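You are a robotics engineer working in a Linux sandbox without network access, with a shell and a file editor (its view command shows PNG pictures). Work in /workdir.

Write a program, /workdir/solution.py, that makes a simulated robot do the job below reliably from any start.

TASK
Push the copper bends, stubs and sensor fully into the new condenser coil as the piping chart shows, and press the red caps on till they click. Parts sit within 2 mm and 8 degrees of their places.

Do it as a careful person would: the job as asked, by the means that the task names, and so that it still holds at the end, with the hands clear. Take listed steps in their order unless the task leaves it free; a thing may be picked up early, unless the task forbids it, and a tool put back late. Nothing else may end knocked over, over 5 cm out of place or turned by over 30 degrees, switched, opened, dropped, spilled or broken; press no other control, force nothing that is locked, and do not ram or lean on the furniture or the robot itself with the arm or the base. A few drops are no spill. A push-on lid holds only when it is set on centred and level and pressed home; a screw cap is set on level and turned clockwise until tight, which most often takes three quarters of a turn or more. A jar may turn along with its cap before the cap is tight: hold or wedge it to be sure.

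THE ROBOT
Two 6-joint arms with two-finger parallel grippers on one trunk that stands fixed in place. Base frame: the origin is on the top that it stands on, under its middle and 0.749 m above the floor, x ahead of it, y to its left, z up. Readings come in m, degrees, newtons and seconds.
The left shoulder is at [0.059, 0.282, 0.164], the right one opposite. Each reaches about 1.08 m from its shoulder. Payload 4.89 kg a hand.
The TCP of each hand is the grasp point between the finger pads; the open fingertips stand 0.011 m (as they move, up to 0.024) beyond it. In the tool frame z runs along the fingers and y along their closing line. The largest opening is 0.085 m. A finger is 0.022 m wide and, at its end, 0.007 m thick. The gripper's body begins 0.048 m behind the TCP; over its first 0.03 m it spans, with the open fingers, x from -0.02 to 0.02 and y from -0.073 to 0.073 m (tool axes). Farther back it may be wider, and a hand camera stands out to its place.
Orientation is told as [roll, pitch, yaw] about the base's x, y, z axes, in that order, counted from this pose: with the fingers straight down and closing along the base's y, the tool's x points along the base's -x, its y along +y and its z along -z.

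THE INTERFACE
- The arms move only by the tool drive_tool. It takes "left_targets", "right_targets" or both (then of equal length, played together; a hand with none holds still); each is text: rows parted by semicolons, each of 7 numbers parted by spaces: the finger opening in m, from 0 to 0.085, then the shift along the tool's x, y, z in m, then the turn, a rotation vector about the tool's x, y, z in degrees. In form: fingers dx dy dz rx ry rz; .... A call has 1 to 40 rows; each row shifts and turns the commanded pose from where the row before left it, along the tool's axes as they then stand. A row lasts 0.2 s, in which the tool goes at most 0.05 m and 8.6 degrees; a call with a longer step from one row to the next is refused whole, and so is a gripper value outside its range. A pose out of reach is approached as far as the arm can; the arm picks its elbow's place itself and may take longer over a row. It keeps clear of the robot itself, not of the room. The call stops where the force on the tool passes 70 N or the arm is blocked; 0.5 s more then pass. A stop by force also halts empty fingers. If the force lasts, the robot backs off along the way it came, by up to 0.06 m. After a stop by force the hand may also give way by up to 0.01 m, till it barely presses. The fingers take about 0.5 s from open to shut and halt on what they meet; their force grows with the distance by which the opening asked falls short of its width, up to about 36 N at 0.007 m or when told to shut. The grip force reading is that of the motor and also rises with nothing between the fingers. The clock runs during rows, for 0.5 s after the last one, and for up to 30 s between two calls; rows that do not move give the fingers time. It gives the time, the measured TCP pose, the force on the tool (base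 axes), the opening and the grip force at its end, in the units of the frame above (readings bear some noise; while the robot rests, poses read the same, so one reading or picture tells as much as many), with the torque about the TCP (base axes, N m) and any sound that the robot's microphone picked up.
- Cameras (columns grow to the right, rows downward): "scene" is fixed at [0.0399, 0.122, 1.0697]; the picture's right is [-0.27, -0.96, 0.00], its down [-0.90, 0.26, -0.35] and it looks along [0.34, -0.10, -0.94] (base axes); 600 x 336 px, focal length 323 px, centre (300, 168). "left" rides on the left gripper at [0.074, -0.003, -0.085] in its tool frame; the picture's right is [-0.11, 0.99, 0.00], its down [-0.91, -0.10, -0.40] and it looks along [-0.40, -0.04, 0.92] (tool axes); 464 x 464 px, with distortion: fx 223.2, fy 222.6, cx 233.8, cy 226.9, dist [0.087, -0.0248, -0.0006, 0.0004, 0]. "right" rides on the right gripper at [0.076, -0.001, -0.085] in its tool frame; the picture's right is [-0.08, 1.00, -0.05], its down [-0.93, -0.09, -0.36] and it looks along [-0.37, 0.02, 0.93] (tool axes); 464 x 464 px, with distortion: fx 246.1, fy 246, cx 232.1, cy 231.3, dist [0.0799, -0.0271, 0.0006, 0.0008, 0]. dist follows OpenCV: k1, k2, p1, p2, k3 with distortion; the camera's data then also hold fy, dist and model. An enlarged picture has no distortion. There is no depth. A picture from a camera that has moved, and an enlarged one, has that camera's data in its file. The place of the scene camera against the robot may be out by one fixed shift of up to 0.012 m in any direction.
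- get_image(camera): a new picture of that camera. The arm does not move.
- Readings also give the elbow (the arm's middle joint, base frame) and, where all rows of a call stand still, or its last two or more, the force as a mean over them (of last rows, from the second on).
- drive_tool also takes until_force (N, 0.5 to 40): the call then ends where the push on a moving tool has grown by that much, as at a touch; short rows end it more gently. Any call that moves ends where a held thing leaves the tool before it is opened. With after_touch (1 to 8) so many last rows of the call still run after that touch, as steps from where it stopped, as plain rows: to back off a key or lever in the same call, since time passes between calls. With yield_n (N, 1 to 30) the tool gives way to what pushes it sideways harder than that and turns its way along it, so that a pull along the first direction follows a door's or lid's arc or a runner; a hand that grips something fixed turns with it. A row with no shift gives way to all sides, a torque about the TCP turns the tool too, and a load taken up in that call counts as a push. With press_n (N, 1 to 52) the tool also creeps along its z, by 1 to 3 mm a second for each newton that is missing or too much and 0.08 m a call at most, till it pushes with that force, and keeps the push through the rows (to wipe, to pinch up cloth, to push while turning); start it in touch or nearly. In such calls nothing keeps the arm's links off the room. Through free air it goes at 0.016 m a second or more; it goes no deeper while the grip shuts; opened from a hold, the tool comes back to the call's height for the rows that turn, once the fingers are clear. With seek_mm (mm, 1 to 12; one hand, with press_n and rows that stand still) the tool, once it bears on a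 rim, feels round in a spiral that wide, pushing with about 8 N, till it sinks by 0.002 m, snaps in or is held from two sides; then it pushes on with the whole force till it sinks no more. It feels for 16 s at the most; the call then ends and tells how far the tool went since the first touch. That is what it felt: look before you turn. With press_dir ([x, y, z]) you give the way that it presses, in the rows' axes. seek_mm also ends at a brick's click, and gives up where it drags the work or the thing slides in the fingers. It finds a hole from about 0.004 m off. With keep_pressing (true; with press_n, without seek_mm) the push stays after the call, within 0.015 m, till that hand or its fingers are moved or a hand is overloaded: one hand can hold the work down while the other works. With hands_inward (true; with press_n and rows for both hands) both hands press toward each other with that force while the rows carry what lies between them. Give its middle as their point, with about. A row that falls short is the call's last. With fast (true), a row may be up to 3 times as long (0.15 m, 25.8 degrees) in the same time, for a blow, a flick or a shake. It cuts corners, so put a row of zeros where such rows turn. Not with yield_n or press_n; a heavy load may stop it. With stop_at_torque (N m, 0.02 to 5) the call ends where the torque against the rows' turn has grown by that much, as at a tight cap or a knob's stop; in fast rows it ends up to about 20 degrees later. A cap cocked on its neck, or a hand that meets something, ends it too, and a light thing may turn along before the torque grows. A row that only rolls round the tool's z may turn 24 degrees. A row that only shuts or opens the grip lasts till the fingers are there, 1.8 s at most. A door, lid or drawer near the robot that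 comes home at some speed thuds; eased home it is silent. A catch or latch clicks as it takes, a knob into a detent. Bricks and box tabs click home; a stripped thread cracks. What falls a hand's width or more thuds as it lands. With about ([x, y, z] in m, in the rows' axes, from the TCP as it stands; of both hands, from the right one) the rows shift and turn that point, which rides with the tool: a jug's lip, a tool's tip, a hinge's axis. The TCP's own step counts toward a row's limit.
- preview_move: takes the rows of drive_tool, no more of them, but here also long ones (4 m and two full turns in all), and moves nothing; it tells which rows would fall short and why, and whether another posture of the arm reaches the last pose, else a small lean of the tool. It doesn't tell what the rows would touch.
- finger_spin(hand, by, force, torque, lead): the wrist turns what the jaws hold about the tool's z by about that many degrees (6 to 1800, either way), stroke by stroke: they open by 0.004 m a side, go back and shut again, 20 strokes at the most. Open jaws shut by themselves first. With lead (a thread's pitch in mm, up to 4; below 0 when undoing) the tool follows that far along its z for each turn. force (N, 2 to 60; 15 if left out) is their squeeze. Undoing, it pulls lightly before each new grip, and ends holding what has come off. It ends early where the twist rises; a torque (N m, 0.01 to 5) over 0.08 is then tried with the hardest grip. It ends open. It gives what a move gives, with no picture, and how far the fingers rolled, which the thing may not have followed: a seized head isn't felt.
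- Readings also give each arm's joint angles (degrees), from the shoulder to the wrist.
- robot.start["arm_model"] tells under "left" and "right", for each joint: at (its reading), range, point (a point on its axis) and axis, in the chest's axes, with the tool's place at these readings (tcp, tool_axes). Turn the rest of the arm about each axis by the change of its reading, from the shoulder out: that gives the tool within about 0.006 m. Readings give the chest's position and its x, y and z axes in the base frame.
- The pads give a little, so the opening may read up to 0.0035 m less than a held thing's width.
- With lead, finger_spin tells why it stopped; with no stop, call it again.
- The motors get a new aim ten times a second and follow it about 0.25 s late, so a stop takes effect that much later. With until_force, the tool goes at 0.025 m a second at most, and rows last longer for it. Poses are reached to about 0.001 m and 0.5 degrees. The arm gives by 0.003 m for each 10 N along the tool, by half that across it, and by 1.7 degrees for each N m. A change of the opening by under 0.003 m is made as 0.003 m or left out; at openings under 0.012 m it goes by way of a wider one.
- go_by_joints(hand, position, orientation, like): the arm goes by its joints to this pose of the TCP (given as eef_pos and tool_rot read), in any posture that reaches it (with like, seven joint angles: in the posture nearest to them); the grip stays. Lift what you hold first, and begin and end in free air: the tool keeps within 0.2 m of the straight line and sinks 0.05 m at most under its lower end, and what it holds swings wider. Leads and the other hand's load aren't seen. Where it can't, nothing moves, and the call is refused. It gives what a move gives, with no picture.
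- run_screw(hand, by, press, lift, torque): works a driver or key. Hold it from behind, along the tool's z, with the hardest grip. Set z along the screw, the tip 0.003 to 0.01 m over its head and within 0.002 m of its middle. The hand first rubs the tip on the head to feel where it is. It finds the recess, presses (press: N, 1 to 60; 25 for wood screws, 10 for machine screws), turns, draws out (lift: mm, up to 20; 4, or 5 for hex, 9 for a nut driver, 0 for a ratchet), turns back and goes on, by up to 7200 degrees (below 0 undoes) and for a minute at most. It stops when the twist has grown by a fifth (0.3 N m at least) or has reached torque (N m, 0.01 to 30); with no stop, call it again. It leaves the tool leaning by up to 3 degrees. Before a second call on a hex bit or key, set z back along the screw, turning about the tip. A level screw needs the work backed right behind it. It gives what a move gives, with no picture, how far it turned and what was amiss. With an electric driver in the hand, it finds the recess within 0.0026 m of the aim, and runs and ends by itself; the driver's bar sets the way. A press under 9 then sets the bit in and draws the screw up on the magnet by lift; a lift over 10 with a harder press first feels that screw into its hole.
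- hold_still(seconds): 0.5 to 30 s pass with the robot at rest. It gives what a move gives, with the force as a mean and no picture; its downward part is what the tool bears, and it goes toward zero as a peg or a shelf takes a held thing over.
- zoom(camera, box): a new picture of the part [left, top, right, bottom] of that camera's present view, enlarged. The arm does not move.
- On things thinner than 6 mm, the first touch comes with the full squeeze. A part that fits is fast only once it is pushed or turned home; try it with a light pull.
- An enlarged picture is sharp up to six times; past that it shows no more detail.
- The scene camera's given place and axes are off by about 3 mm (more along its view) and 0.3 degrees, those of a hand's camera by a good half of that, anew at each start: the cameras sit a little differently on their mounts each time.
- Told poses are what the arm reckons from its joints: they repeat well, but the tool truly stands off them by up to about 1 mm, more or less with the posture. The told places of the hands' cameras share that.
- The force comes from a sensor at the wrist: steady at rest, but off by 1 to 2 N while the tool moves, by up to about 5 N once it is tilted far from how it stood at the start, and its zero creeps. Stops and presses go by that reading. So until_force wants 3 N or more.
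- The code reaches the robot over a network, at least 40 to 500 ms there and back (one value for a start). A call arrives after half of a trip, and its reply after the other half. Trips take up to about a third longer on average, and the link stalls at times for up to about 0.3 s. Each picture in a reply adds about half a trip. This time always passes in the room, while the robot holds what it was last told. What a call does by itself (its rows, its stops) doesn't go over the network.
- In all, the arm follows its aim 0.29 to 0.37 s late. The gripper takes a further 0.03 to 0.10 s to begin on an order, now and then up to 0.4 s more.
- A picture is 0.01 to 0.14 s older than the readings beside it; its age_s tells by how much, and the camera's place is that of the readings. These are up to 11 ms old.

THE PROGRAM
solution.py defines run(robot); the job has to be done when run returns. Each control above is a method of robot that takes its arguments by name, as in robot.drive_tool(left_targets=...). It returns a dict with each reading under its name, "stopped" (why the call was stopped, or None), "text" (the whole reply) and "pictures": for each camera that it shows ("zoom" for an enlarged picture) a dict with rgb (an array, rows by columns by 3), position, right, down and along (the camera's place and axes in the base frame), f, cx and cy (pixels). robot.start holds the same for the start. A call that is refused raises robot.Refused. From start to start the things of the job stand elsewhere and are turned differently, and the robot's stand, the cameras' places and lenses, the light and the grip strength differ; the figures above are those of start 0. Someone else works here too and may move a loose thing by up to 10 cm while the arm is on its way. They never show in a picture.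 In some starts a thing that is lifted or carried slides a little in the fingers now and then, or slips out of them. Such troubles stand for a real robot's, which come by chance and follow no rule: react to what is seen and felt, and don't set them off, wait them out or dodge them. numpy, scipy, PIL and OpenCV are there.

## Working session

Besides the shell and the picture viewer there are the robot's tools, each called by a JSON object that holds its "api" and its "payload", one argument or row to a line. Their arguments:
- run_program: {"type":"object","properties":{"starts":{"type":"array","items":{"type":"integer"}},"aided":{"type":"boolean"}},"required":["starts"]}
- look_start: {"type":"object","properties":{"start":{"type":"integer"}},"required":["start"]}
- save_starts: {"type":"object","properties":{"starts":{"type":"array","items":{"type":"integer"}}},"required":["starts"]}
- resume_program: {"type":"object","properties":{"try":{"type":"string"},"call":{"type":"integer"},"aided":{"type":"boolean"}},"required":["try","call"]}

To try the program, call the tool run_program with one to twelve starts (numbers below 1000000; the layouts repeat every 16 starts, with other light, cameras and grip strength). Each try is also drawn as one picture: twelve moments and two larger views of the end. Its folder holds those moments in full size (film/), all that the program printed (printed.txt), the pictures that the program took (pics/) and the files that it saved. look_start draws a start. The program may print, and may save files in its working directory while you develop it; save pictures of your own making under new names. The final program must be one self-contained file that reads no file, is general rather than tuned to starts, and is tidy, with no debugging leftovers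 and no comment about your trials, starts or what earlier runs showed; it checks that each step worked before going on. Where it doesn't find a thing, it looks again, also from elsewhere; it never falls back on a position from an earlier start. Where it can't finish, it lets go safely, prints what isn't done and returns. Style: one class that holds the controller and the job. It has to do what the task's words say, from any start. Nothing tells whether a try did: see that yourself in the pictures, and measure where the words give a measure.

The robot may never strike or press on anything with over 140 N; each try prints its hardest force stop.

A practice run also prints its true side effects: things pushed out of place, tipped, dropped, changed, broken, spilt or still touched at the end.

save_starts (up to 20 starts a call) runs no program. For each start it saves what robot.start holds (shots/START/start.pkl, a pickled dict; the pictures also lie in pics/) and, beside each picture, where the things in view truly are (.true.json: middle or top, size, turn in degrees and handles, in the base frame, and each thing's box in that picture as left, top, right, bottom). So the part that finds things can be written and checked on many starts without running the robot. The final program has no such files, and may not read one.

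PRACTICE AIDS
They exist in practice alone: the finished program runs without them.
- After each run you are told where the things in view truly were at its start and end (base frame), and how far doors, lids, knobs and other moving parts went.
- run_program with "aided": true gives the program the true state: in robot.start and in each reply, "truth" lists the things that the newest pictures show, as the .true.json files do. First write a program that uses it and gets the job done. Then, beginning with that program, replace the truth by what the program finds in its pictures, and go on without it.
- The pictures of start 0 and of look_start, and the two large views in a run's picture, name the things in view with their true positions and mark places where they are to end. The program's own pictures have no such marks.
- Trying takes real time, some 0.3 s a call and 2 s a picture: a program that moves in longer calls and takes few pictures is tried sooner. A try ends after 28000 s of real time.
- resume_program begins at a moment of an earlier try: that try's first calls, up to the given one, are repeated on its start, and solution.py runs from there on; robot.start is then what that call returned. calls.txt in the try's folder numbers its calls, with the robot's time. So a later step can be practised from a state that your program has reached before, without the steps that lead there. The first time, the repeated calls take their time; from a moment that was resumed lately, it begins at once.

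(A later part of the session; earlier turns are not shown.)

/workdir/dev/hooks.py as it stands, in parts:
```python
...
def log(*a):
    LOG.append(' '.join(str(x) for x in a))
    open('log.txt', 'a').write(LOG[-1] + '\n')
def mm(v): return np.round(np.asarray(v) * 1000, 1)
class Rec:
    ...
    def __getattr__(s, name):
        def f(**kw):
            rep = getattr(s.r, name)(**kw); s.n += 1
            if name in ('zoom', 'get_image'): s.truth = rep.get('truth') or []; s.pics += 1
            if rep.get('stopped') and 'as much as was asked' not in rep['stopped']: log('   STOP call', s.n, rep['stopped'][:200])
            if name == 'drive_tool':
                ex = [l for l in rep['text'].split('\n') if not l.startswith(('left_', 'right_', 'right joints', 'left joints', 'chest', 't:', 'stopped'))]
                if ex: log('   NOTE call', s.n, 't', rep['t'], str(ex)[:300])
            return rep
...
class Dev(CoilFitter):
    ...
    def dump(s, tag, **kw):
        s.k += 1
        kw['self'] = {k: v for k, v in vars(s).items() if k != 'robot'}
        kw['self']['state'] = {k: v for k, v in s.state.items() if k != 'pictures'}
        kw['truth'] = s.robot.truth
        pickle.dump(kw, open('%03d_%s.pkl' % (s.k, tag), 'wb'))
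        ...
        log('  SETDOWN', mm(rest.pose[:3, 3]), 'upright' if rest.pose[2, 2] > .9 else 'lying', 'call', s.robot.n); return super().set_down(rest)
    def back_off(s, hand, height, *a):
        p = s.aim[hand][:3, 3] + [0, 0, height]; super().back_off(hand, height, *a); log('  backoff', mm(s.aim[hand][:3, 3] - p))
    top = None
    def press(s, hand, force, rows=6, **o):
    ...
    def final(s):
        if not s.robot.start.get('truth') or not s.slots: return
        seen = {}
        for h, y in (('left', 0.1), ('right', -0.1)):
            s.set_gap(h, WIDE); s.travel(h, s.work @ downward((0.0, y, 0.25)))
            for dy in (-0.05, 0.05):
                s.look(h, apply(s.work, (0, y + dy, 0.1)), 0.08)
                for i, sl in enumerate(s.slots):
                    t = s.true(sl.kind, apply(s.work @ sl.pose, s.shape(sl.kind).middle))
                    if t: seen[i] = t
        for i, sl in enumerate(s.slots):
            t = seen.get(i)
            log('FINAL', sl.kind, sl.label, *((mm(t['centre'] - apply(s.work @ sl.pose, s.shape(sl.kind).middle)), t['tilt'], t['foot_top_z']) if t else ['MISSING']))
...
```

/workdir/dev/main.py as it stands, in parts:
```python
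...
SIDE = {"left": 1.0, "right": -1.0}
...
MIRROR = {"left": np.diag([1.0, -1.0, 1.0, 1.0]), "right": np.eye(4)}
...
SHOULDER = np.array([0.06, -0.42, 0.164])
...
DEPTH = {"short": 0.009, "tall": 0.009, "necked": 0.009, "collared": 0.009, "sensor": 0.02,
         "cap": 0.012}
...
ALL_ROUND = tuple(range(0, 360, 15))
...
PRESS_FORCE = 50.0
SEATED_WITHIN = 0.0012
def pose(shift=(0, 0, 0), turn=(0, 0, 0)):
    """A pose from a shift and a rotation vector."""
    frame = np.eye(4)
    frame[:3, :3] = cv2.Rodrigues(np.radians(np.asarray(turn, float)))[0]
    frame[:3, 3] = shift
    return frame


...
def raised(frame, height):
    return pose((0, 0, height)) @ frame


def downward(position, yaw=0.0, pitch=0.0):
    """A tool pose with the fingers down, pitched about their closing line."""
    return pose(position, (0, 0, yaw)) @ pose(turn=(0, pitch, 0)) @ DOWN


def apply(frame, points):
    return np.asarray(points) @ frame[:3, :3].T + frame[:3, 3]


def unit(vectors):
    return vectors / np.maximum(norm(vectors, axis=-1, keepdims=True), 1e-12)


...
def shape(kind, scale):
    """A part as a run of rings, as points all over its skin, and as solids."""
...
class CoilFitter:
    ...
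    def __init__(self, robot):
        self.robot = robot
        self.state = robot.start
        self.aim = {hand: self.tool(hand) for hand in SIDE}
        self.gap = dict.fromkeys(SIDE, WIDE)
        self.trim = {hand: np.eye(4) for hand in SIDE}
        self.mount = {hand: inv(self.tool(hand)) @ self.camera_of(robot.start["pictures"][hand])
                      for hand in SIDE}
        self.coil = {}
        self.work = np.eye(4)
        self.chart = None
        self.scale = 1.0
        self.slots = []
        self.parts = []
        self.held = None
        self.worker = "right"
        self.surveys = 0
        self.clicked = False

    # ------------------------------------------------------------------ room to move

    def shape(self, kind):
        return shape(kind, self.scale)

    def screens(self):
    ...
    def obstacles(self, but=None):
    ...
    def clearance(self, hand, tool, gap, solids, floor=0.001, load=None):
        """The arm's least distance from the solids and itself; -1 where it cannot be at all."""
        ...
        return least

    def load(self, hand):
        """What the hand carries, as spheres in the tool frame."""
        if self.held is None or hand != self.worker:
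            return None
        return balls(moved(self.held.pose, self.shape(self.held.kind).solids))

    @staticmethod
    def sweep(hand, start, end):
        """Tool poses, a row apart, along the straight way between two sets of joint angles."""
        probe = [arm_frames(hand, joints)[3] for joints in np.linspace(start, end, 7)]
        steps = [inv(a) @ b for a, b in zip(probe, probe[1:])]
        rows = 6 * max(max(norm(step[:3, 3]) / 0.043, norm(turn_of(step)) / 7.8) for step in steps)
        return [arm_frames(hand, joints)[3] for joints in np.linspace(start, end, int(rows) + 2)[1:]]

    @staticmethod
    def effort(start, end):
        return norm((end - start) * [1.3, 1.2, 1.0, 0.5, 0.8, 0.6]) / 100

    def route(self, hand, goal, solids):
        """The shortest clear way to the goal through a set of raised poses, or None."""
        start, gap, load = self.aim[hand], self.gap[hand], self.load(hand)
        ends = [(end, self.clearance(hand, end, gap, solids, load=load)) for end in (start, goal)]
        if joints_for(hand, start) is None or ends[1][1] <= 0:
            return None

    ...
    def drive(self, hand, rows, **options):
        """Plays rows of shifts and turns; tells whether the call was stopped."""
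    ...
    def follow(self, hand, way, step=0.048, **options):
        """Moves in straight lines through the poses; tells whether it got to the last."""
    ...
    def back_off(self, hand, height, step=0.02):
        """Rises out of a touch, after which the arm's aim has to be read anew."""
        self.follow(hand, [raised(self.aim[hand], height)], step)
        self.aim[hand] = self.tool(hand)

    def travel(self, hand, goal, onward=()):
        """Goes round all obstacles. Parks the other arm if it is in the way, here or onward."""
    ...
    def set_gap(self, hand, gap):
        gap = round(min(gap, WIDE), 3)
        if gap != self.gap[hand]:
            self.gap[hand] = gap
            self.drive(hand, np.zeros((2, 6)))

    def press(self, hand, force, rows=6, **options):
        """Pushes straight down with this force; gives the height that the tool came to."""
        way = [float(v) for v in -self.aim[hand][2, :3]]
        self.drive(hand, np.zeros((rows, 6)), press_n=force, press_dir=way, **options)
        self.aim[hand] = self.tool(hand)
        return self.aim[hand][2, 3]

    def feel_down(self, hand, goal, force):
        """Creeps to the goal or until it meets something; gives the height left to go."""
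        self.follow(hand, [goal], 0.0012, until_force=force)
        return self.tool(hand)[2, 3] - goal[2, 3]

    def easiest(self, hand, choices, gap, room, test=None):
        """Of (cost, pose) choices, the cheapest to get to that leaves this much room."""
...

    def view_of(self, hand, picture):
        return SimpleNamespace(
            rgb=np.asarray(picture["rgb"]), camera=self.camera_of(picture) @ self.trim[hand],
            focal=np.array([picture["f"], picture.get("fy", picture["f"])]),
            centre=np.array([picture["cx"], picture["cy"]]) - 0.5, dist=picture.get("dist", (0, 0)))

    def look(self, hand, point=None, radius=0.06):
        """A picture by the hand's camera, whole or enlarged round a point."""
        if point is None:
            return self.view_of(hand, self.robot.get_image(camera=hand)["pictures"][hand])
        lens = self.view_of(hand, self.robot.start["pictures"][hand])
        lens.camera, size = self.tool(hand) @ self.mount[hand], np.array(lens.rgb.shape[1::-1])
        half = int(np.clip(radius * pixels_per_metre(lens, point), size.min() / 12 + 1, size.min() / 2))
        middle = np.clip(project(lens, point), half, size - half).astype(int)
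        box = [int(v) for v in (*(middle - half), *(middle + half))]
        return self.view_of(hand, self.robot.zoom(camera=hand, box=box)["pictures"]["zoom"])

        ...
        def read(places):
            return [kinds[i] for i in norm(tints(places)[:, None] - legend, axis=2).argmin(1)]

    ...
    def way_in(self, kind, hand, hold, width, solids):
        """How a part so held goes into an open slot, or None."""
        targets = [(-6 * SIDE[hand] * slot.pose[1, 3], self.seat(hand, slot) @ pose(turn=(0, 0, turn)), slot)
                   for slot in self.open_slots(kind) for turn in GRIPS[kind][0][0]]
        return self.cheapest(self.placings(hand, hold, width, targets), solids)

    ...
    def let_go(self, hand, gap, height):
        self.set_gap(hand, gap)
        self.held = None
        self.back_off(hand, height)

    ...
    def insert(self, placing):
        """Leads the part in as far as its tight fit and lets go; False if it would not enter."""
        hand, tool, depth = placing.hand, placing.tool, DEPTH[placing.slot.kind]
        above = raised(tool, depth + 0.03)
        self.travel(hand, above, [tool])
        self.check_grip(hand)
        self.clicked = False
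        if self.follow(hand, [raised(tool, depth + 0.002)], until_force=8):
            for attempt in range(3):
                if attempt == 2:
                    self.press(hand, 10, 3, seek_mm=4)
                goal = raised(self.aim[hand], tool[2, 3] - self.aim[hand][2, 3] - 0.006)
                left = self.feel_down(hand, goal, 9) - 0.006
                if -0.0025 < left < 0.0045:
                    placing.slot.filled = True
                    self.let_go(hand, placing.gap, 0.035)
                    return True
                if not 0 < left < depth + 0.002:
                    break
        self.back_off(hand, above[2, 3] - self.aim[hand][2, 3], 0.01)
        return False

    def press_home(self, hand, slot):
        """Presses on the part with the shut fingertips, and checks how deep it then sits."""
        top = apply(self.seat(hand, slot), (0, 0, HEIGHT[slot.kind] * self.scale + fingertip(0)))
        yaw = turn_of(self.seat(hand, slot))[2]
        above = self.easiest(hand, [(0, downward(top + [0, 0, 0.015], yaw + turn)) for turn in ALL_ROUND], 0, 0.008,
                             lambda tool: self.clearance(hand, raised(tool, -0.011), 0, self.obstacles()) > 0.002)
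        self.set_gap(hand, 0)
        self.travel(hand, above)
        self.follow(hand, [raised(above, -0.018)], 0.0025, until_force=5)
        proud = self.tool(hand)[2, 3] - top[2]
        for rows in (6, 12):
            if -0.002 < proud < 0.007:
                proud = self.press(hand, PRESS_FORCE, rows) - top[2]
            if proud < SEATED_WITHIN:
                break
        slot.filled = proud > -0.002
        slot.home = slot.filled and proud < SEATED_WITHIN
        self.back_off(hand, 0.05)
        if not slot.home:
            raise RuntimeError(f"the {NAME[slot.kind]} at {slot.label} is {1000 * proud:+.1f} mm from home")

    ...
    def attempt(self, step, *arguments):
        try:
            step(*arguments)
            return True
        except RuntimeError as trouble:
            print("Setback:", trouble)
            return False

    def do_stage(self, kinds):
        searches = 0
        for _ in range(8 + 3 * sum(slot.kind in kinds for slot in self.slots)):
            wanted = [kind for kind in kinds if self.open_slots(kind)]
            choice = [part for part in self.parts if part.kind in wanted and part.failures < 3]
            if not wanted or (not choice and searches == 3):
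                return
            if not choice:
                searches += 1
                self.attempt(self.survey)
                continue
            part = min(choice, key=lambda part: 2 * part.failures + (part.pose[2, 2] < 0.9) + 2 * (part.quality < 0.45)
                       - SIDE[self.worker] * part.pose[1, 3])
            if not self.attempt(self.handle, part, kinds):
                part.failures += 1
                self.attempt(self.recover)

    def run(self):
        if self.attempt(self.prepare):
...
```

View /workdir/pics/a.png

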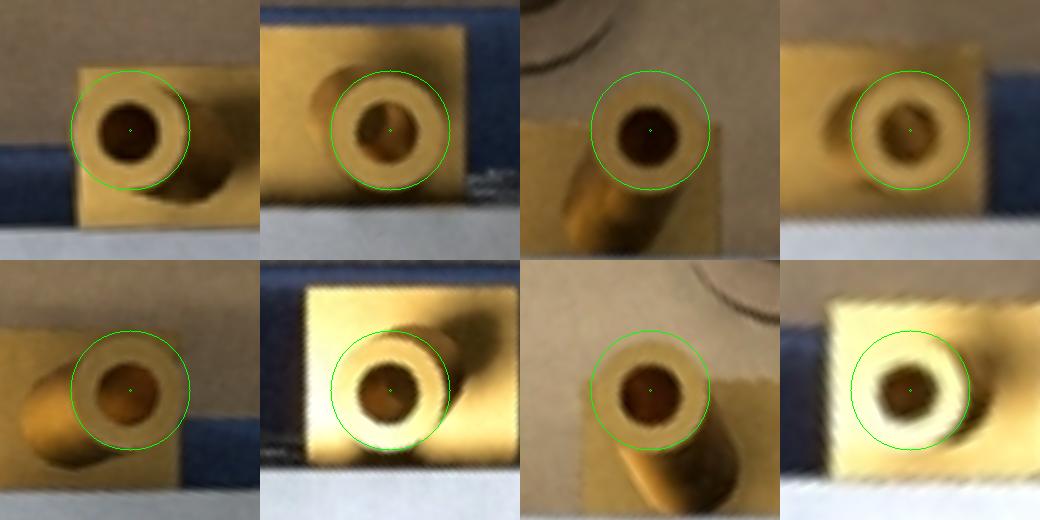

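```bash
cd /workdir && cat > dev/mkres.py <<'E'
"""mkres.py state.pkl [script.py]: solution.py that goes on from a dumped state"""
import sys, pickle, base64
d=pickle.load(open(sys.argv[1],'rb')); st=d['self']
body=open(sys.argv[2]).read() if len(sys.argv)>2 else '''
def job(d):
    d.prepare = lambda: None
    d.run(); log('END', sum(s.home for s in d.slots)); d.final()
'''
src=open('/workdir/dev/main.py').read()+open('/workdir/dev/hooks.py').read()+body+f'''
def run(robot):
    import base64
    st = pickle.loads(base64.b64decode({base64.b64encode(pickle.dumps(st))!r}))
    d = Dev.__new__(Dev); d.__dict__.update(st); d.robot = Rec(robot); d.robot.n = {d.get('call',0)}
    try: job(d)
    except Exception:
        log(traceback.format_exc()); print('CRASH')
'''
open('/workdir/solution.py','w').write(src); print('call',d.get('call'))
E
python3 - <<'E'
s=open('dev/main.py').read()
s=s.replace('''        self.mount = {hand: inv(self.tool(hand)) @ self.camera_of(robot.start["pictures"][hand])
                      for hand in SIDE}
''','''        self.lens = {hand: self.view_of(hand, robot.start["pictures"][hand]) for hand in SIDE}
        self.mount = {hand: inv(self.tool(hand)) @ self.lens[hand].camera for hand in SIDE}
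''')
s=s.replace('''        lens = self.view_of(hand, self.robot.start["pictures"][hand])
''','''        lens = self.lens[hand]
''')
s=s.replace('''    @staticmethod
    def camera_of(picture):
        frame = pose(picture["position"])
        axes = np.array([picture["right"], picture["down"], picture["along"]]).T
        frame[:3, :3] = Rotation.from_matrix(axes).as_matrix()
        return frame

    def view_of(self, hand, picture):
        return SimpleNamespace(
            rgb=np.asarray(picture["rgb"]), camera=self.camera_of(picture) @ self.trim[hand],
''','''    def view_of(self, hand, picture):
        camera = pose(picture["position"])
        axes = np.array([picture["right"], picture["down"], picture["along"]]).T
        camera[:3, :3] = Rotation.from_matrix(axes).as_matrix()
        return SimpleNamespace(
            rgb=np.asarray(picture["rgb"]), camera=camera @ self.trim[hand],
''')
open('dev/main.py','w').write(s)
h=open('dev/hooks.py').read()
h=h.replace("kw['truth'] = s.robot.truth","kw['truth'] = s.robot.truth; kw['call'] = s.robot.n\n        kw['self']['lens'] = {k: SimpleNamespace(**dict(vars(v), rgb=np.zeros(v.rgb.shape[:2] + (0,)))) for k, v in s.lens.items()}")
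h=h.replace("'t:', 'stopped'","'t:', 'stopped', 'stops so far'")
h=h.replace('''    def back_off(s, hand, height, *a):
        p = s.aim[hand][:3, 3] + [0, 0, height]; super().back_off(hand, height, *a); log('  backoff', mm(s.aim[hand][:3, 3] - p))
''','')
h=h.replace("if not s.robot.start.get('truth') or not s.slots: return","if not s.robot.truth or not s.slots: return")
open('dev/hooks.py','w').write(h)
E
cat > dev/x1.py <<'E'
def job(d):
    h = 'left'
    pl = d.way_in('sensor', h, d.held.pose, d.held.width, d.obstacles())
    tool = pl.tool
    d.travel(h, raised(tool, .05)); d.follow(h, [raised(tool, .023)], until_force=8)
    d.state = d.robot.hold_still(seconds=1); f0 = np.array(d.state[h + '_wrist_force'])
    for k in range(18):
        v = -d.aim[h][2, :3] * 0.001
        d.drive(h, [(*v, 0, 0, 0)] * 2 + [(0,) * 6] * 3)
        f = d.state[h + '_wrist_force'] - f0
        log(mm((d.tool(h) - tool)[:3, 3]), f, d.state[h + '_torque'])
        if f[2] > 26: break
    d.look(h); log([t for t in d.robot.truth if 'sensor' in t['name']])
E
python3 dev/mkres.py runs/010_start0/038_held.pkl dev/x1.py
```

```text
call None
```

{"api": "resume_program", "payload": {
  "try": "010_start0",
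  "call": 479,
  "aided": true
}}

```text
start 0: the program ran to its end; ended at 883 s after 22 calls; force stops 1, the hardest at 70 N; side effects: coil sensor is still touched; picture: runs/011_start0/film.png
truly, at the start (base frame, m): short return bend middle [0.48, 0.374, 0.01], turned -121.0 degrees; short return bend middle [0.541, 0.283, 0.01], turned 82.0 degrees; short return bend middle [0.413, 0.41, 0.01], turned 75.0 degrees; short return bend middle [0.439, -0.16, 0.01], turned -117.0 degrees; short return bend middle [0.436, -0.428, 0.01], turned -75.0 degrees; short return bend middle [0.197, -0.427, 0.01], turned 73.0 degrees; short return bend middle [0.482, -0.335, 0.01], turned 116.0 degrees; tall crossover bend middle [0.374, 0.302, 0.026], turned -93.0 degrees; collared gas stub middle [0.444, 0.158, 0.017], turned -113.0 degrees; tall crossover bend middle [0.353, -0.319, 0.026], turned -92.0 degrees; collared gas stub middle [0.343, -0.43, 0.017], turned -91.0 degrees; blue coil sensor middle [0.379, 0.061, 0.012], turned 63.0 degrees; red dust cap middle [0.239, -0.09, 0.0], turned -61.0 degrees; red dust cap middle [0.446, -0.279, 0.0], turned 8.0 degrees; piping chart middle [0.584, -0.048, 0.122], turned -93.0 degrees; black test plug middle [0.39, 0.512, -0.002], turned 100.0 degrees
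truly, at the end (base frame, m): short return bend middle [0.31, 0.12, 0.096], turned -92.0 degrees; short return bend middle [0.32, 0.018, 0.096], turned 28.0 degrees; short return bend middle [0.322, 0.065, 0.096], turned 148.0 degrees; short return bend middle [0.324, 0.158, 0.096], turned -32.0 degrees; short return bend middle [0.313, -0.183, 0.096], turned 148.0 degrees; short return bend middle [0.328, -0.145, 0.096], turned 88.0 degrees; short return bend middle [0.318, -0.043, 0.096], turned 28.0 degrees; short return bend middle [0.316, -0.09, 0.096], turned 148.0 degrees; tall crossover bend middle [0.322, 0.065, 0.105], turned -122.0 degrees; necked liquid stub middle [0.333, -0.005, 0.1], turned -154.0 degrees; collared gas stub middle [0.337, 0.119, 0.103], turned -117.0 degrees; tall crossover bend middle [0.317, -0.09, 0.105], turned -122.0 degrees; necked liquid stub middle [0.305, -0.02, 0.1], turned -42.0 degrees; collared gas stub middle [0.343, -0.43, 0.017], turned -91.0 degrees; blue coil sensor middle [0.278, -0.011, 0.085], turned 38.0 degrees; red dust cap middle [0.239, -0.09, 0.0], turned -61.0 degrees
```

```bash
cd /workdir && cat $(ls -d runs/* | tail -1)/log.txt
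```

```text
[ 0.2 -0.2 20.9] [-0.5  0.5  0.3] [-0.14, -0.2, 0.04]
[ 0.4 -0.2 18.8] [-0.6  0.   0. ] [-0.08, -0.21, 0.01]
[ 0.3 -0.3 17.7] [-0.9  1.   2.9] [-0.12, -0.12, 0.04]
[ 0.4 -0.4 17.7] [-1.7  1.9  8.7] [-0.05, -0.03, 0.03]
[ 0.7 -0.6 17.5] [-2.2  2.1 13.5] [-0.01, 0.01, 0.02]
[ 0.9 -0.8 14.5] [-2.7  1.5 11.4] [0.0, -0.14, 0.0]
[ 1.  -1.  13.7] [-2.   2.3 14.9] [-0.09, 0.02, 0.04]
[ 1.4 -0.4 11.5] [-2.2 -0.1 15.3] [-0.06, 0.09, 0.03]
[ 1.9 -0.8 11.2] [-1.7  1.8 19.1] [-0.01, 0.05, 0.02]
[ 1.6 -0.8  8.6] [-1.   1.7 19. ] [0.0, -0.07, 0.01]
[ 1.8 -0.7  6.9] [-2.5  0.2 20.3] [-0.12, -0.11, 0.02]
[ 1.7 -1.   6.6] [-3.1  2.9 25.3] [-0.04, -0.13, 0.0]
[ 1.8 -0.7  5.2] [-3.1  0.7 25.2] [-0.02, -0.08, 0.0]
[ 1.7 -1.1  2.9] [-2.5  2.8 25.1] [-0.03, -0.11, 0.01]
[ 1.7 -0.8  0.6] [-2.9  1.3 23.7] [-0.06, 0.04, 0.02]
[ 1.3 -0.8 -1.7] [-2.7  3.2 24. ] [-0.05, 0.01, 0.03]
[ 1.8 -0.7 -4. ] [-5.8  1.9 24.7] [-0.08, 0.07, 0.04]
[ 1.7 -1.  -5.7] [-6.2  2.5 24.6] [-0.09, 0.1, 0.05]
[{'name': 'blue coil sensor', 'centre': [0.278, -0.011, 0.085], 'size': [0.012, 0.012, 0.042], 'yaw': 38.0, 'tilt': 3, 'foot_top_z': [0.064, 0.106]}]
```

```bash
cd /workdir && python3 - <<'E'
s=open('dev/main.py').read()
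def rep(a,b):
    global s
    assert s.count(a)==1,(s.count(a),a)
    s=s.replace(a,b)
rep('''        """Pushes straight down with this force; gives the height that the tool came to."""
        way = [float(v) for v in -self.aim[hand][2, :3]]
''','''        """Pushes down, aiming inwards as far as the arm yields outwards; gives the height reached."""
        inwards = unit((apply(MIRROR[hand], SHOULDER) - self.aim[hand][:3, 3]) * [1, 1, 0])
        way = [float(v) for v in unit(0.18 * inwards - [0, 0, 1]) @ self.aim[hand][:3, :3]]
''')
rep('''            for attempt in range(3):
                if attempt == 2:
                    self.press(hand, 10, 3, seek_mm=4)
                goal = raised(self.aim[hand], tool[2, 3] - self.aim[hand][2, 3] - 0.006)
                left = self.feel_down(hand, goal, 9) - 0.006
                if -0.0025 < left < 0.0045:
                    placing.slot.filled = True
                    self.let_go(hand, placing.gap, 0.035)
                    return True
                if not 0 < left < depth + 0.002:
                    break
''','''            left = push(8)
            if left > 0.004:
                left = push(16)
            if abs(left - depth) < 0.003:
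                self.press(hand, 18, 3, seek_mm=4)
                left = push(16)
            if -0.003 < left < depth - 0.0045:
                placing.slot.filled = True
                self.let_go(hand, placing.gap, 0.035)
                return True
''')
rep('''        self.clicked = False
        if self.follow(''','''        self.clicked = False

        def push(force):
            goal = raised(self.aim[hand], tool[2, 3] - self.aim[hand][2, 3] - 0.007)
            return self.feel_down(hand, goal, force) - 0.007

        if self.follow(''')
a=s.index("        above = self.easiest(hand, [(0, downward(top"); b=s.index("        if not slot.home:\n            raise")
s=s[:a]+'''        hover, solids = DEPTH[slot.kind] + 0.004, self.obstacles()
        above = self.easiest(hand, [(0, downward(top + [0, 0, hover], yaw + turn)) for turn in ALL_ROUND], 0, 0.008,
                             lambda tool: self.clearance(hand, raised(tool, 0.004 - hover), 0, solids) > 0.002)
        self.set_gap(hand, 0)
        for _ in range(3):
            self.travel(hand, above)
            self.follow(hand, [raised(above, -hover - 0.004)], 0.0025, until_force=5)
            proud = self.tool(hand)[2, 3] - top[2]
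            for force, rows in ((PRESS_FORCE / 2, 2), (PRESS_FORCE, 6)):
                if -0.0025 < proud < DEPTH[slot.kind] - 0.002:
                    proud = self.press(hand, force, rows) - top[2]
            self.back_off(hand, 0.045)
            if not SEATED_WITHIN < proud < DEPTH[slot.kind] - 0.002:
                break
        slot.filled = proud > -0.0025
        slot.home = slot.filled and proud < SEATED_WITHIN
'''+s[b:]
rep('''            choice = [part for part in self.parts if part.kind in wanted and part.failures < 3]
''','''            choice = [part for part in self.parts
                      if part.kind in (wanted if part.examined else kinds) and part.failures < 3]
''')
rep('''                self.attempt(self.recover)

    def run''','''                self.attempt(self.recover)

    def run''')
open('dev/main.py','w').write(s)
E
cat > dev/sum.sh <<'E'
#!/bin/bash
# sum.sh NNN : one block per try
for d in /workdir/runs/$1_*; do echo "== $(basename $d) $(grep -h ^END $d/log.txt) | home $(grep -c '^FINAL.*\[' $d/log.txt)"; grep -h -E "SETBACK|STOP call|FAILED|SETDOWN|Error|NOTE" $d/log.txt | grep -v -e "heard: snap'" -e "it sank" | cut -c1-${2:-150} | head -${3:-8}; done
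E
chmod +x dev/sum.sh; cat dev/main.py dev/hooks.py > solution.py && python3 -c "import solution"
```

```text
(no output)
```

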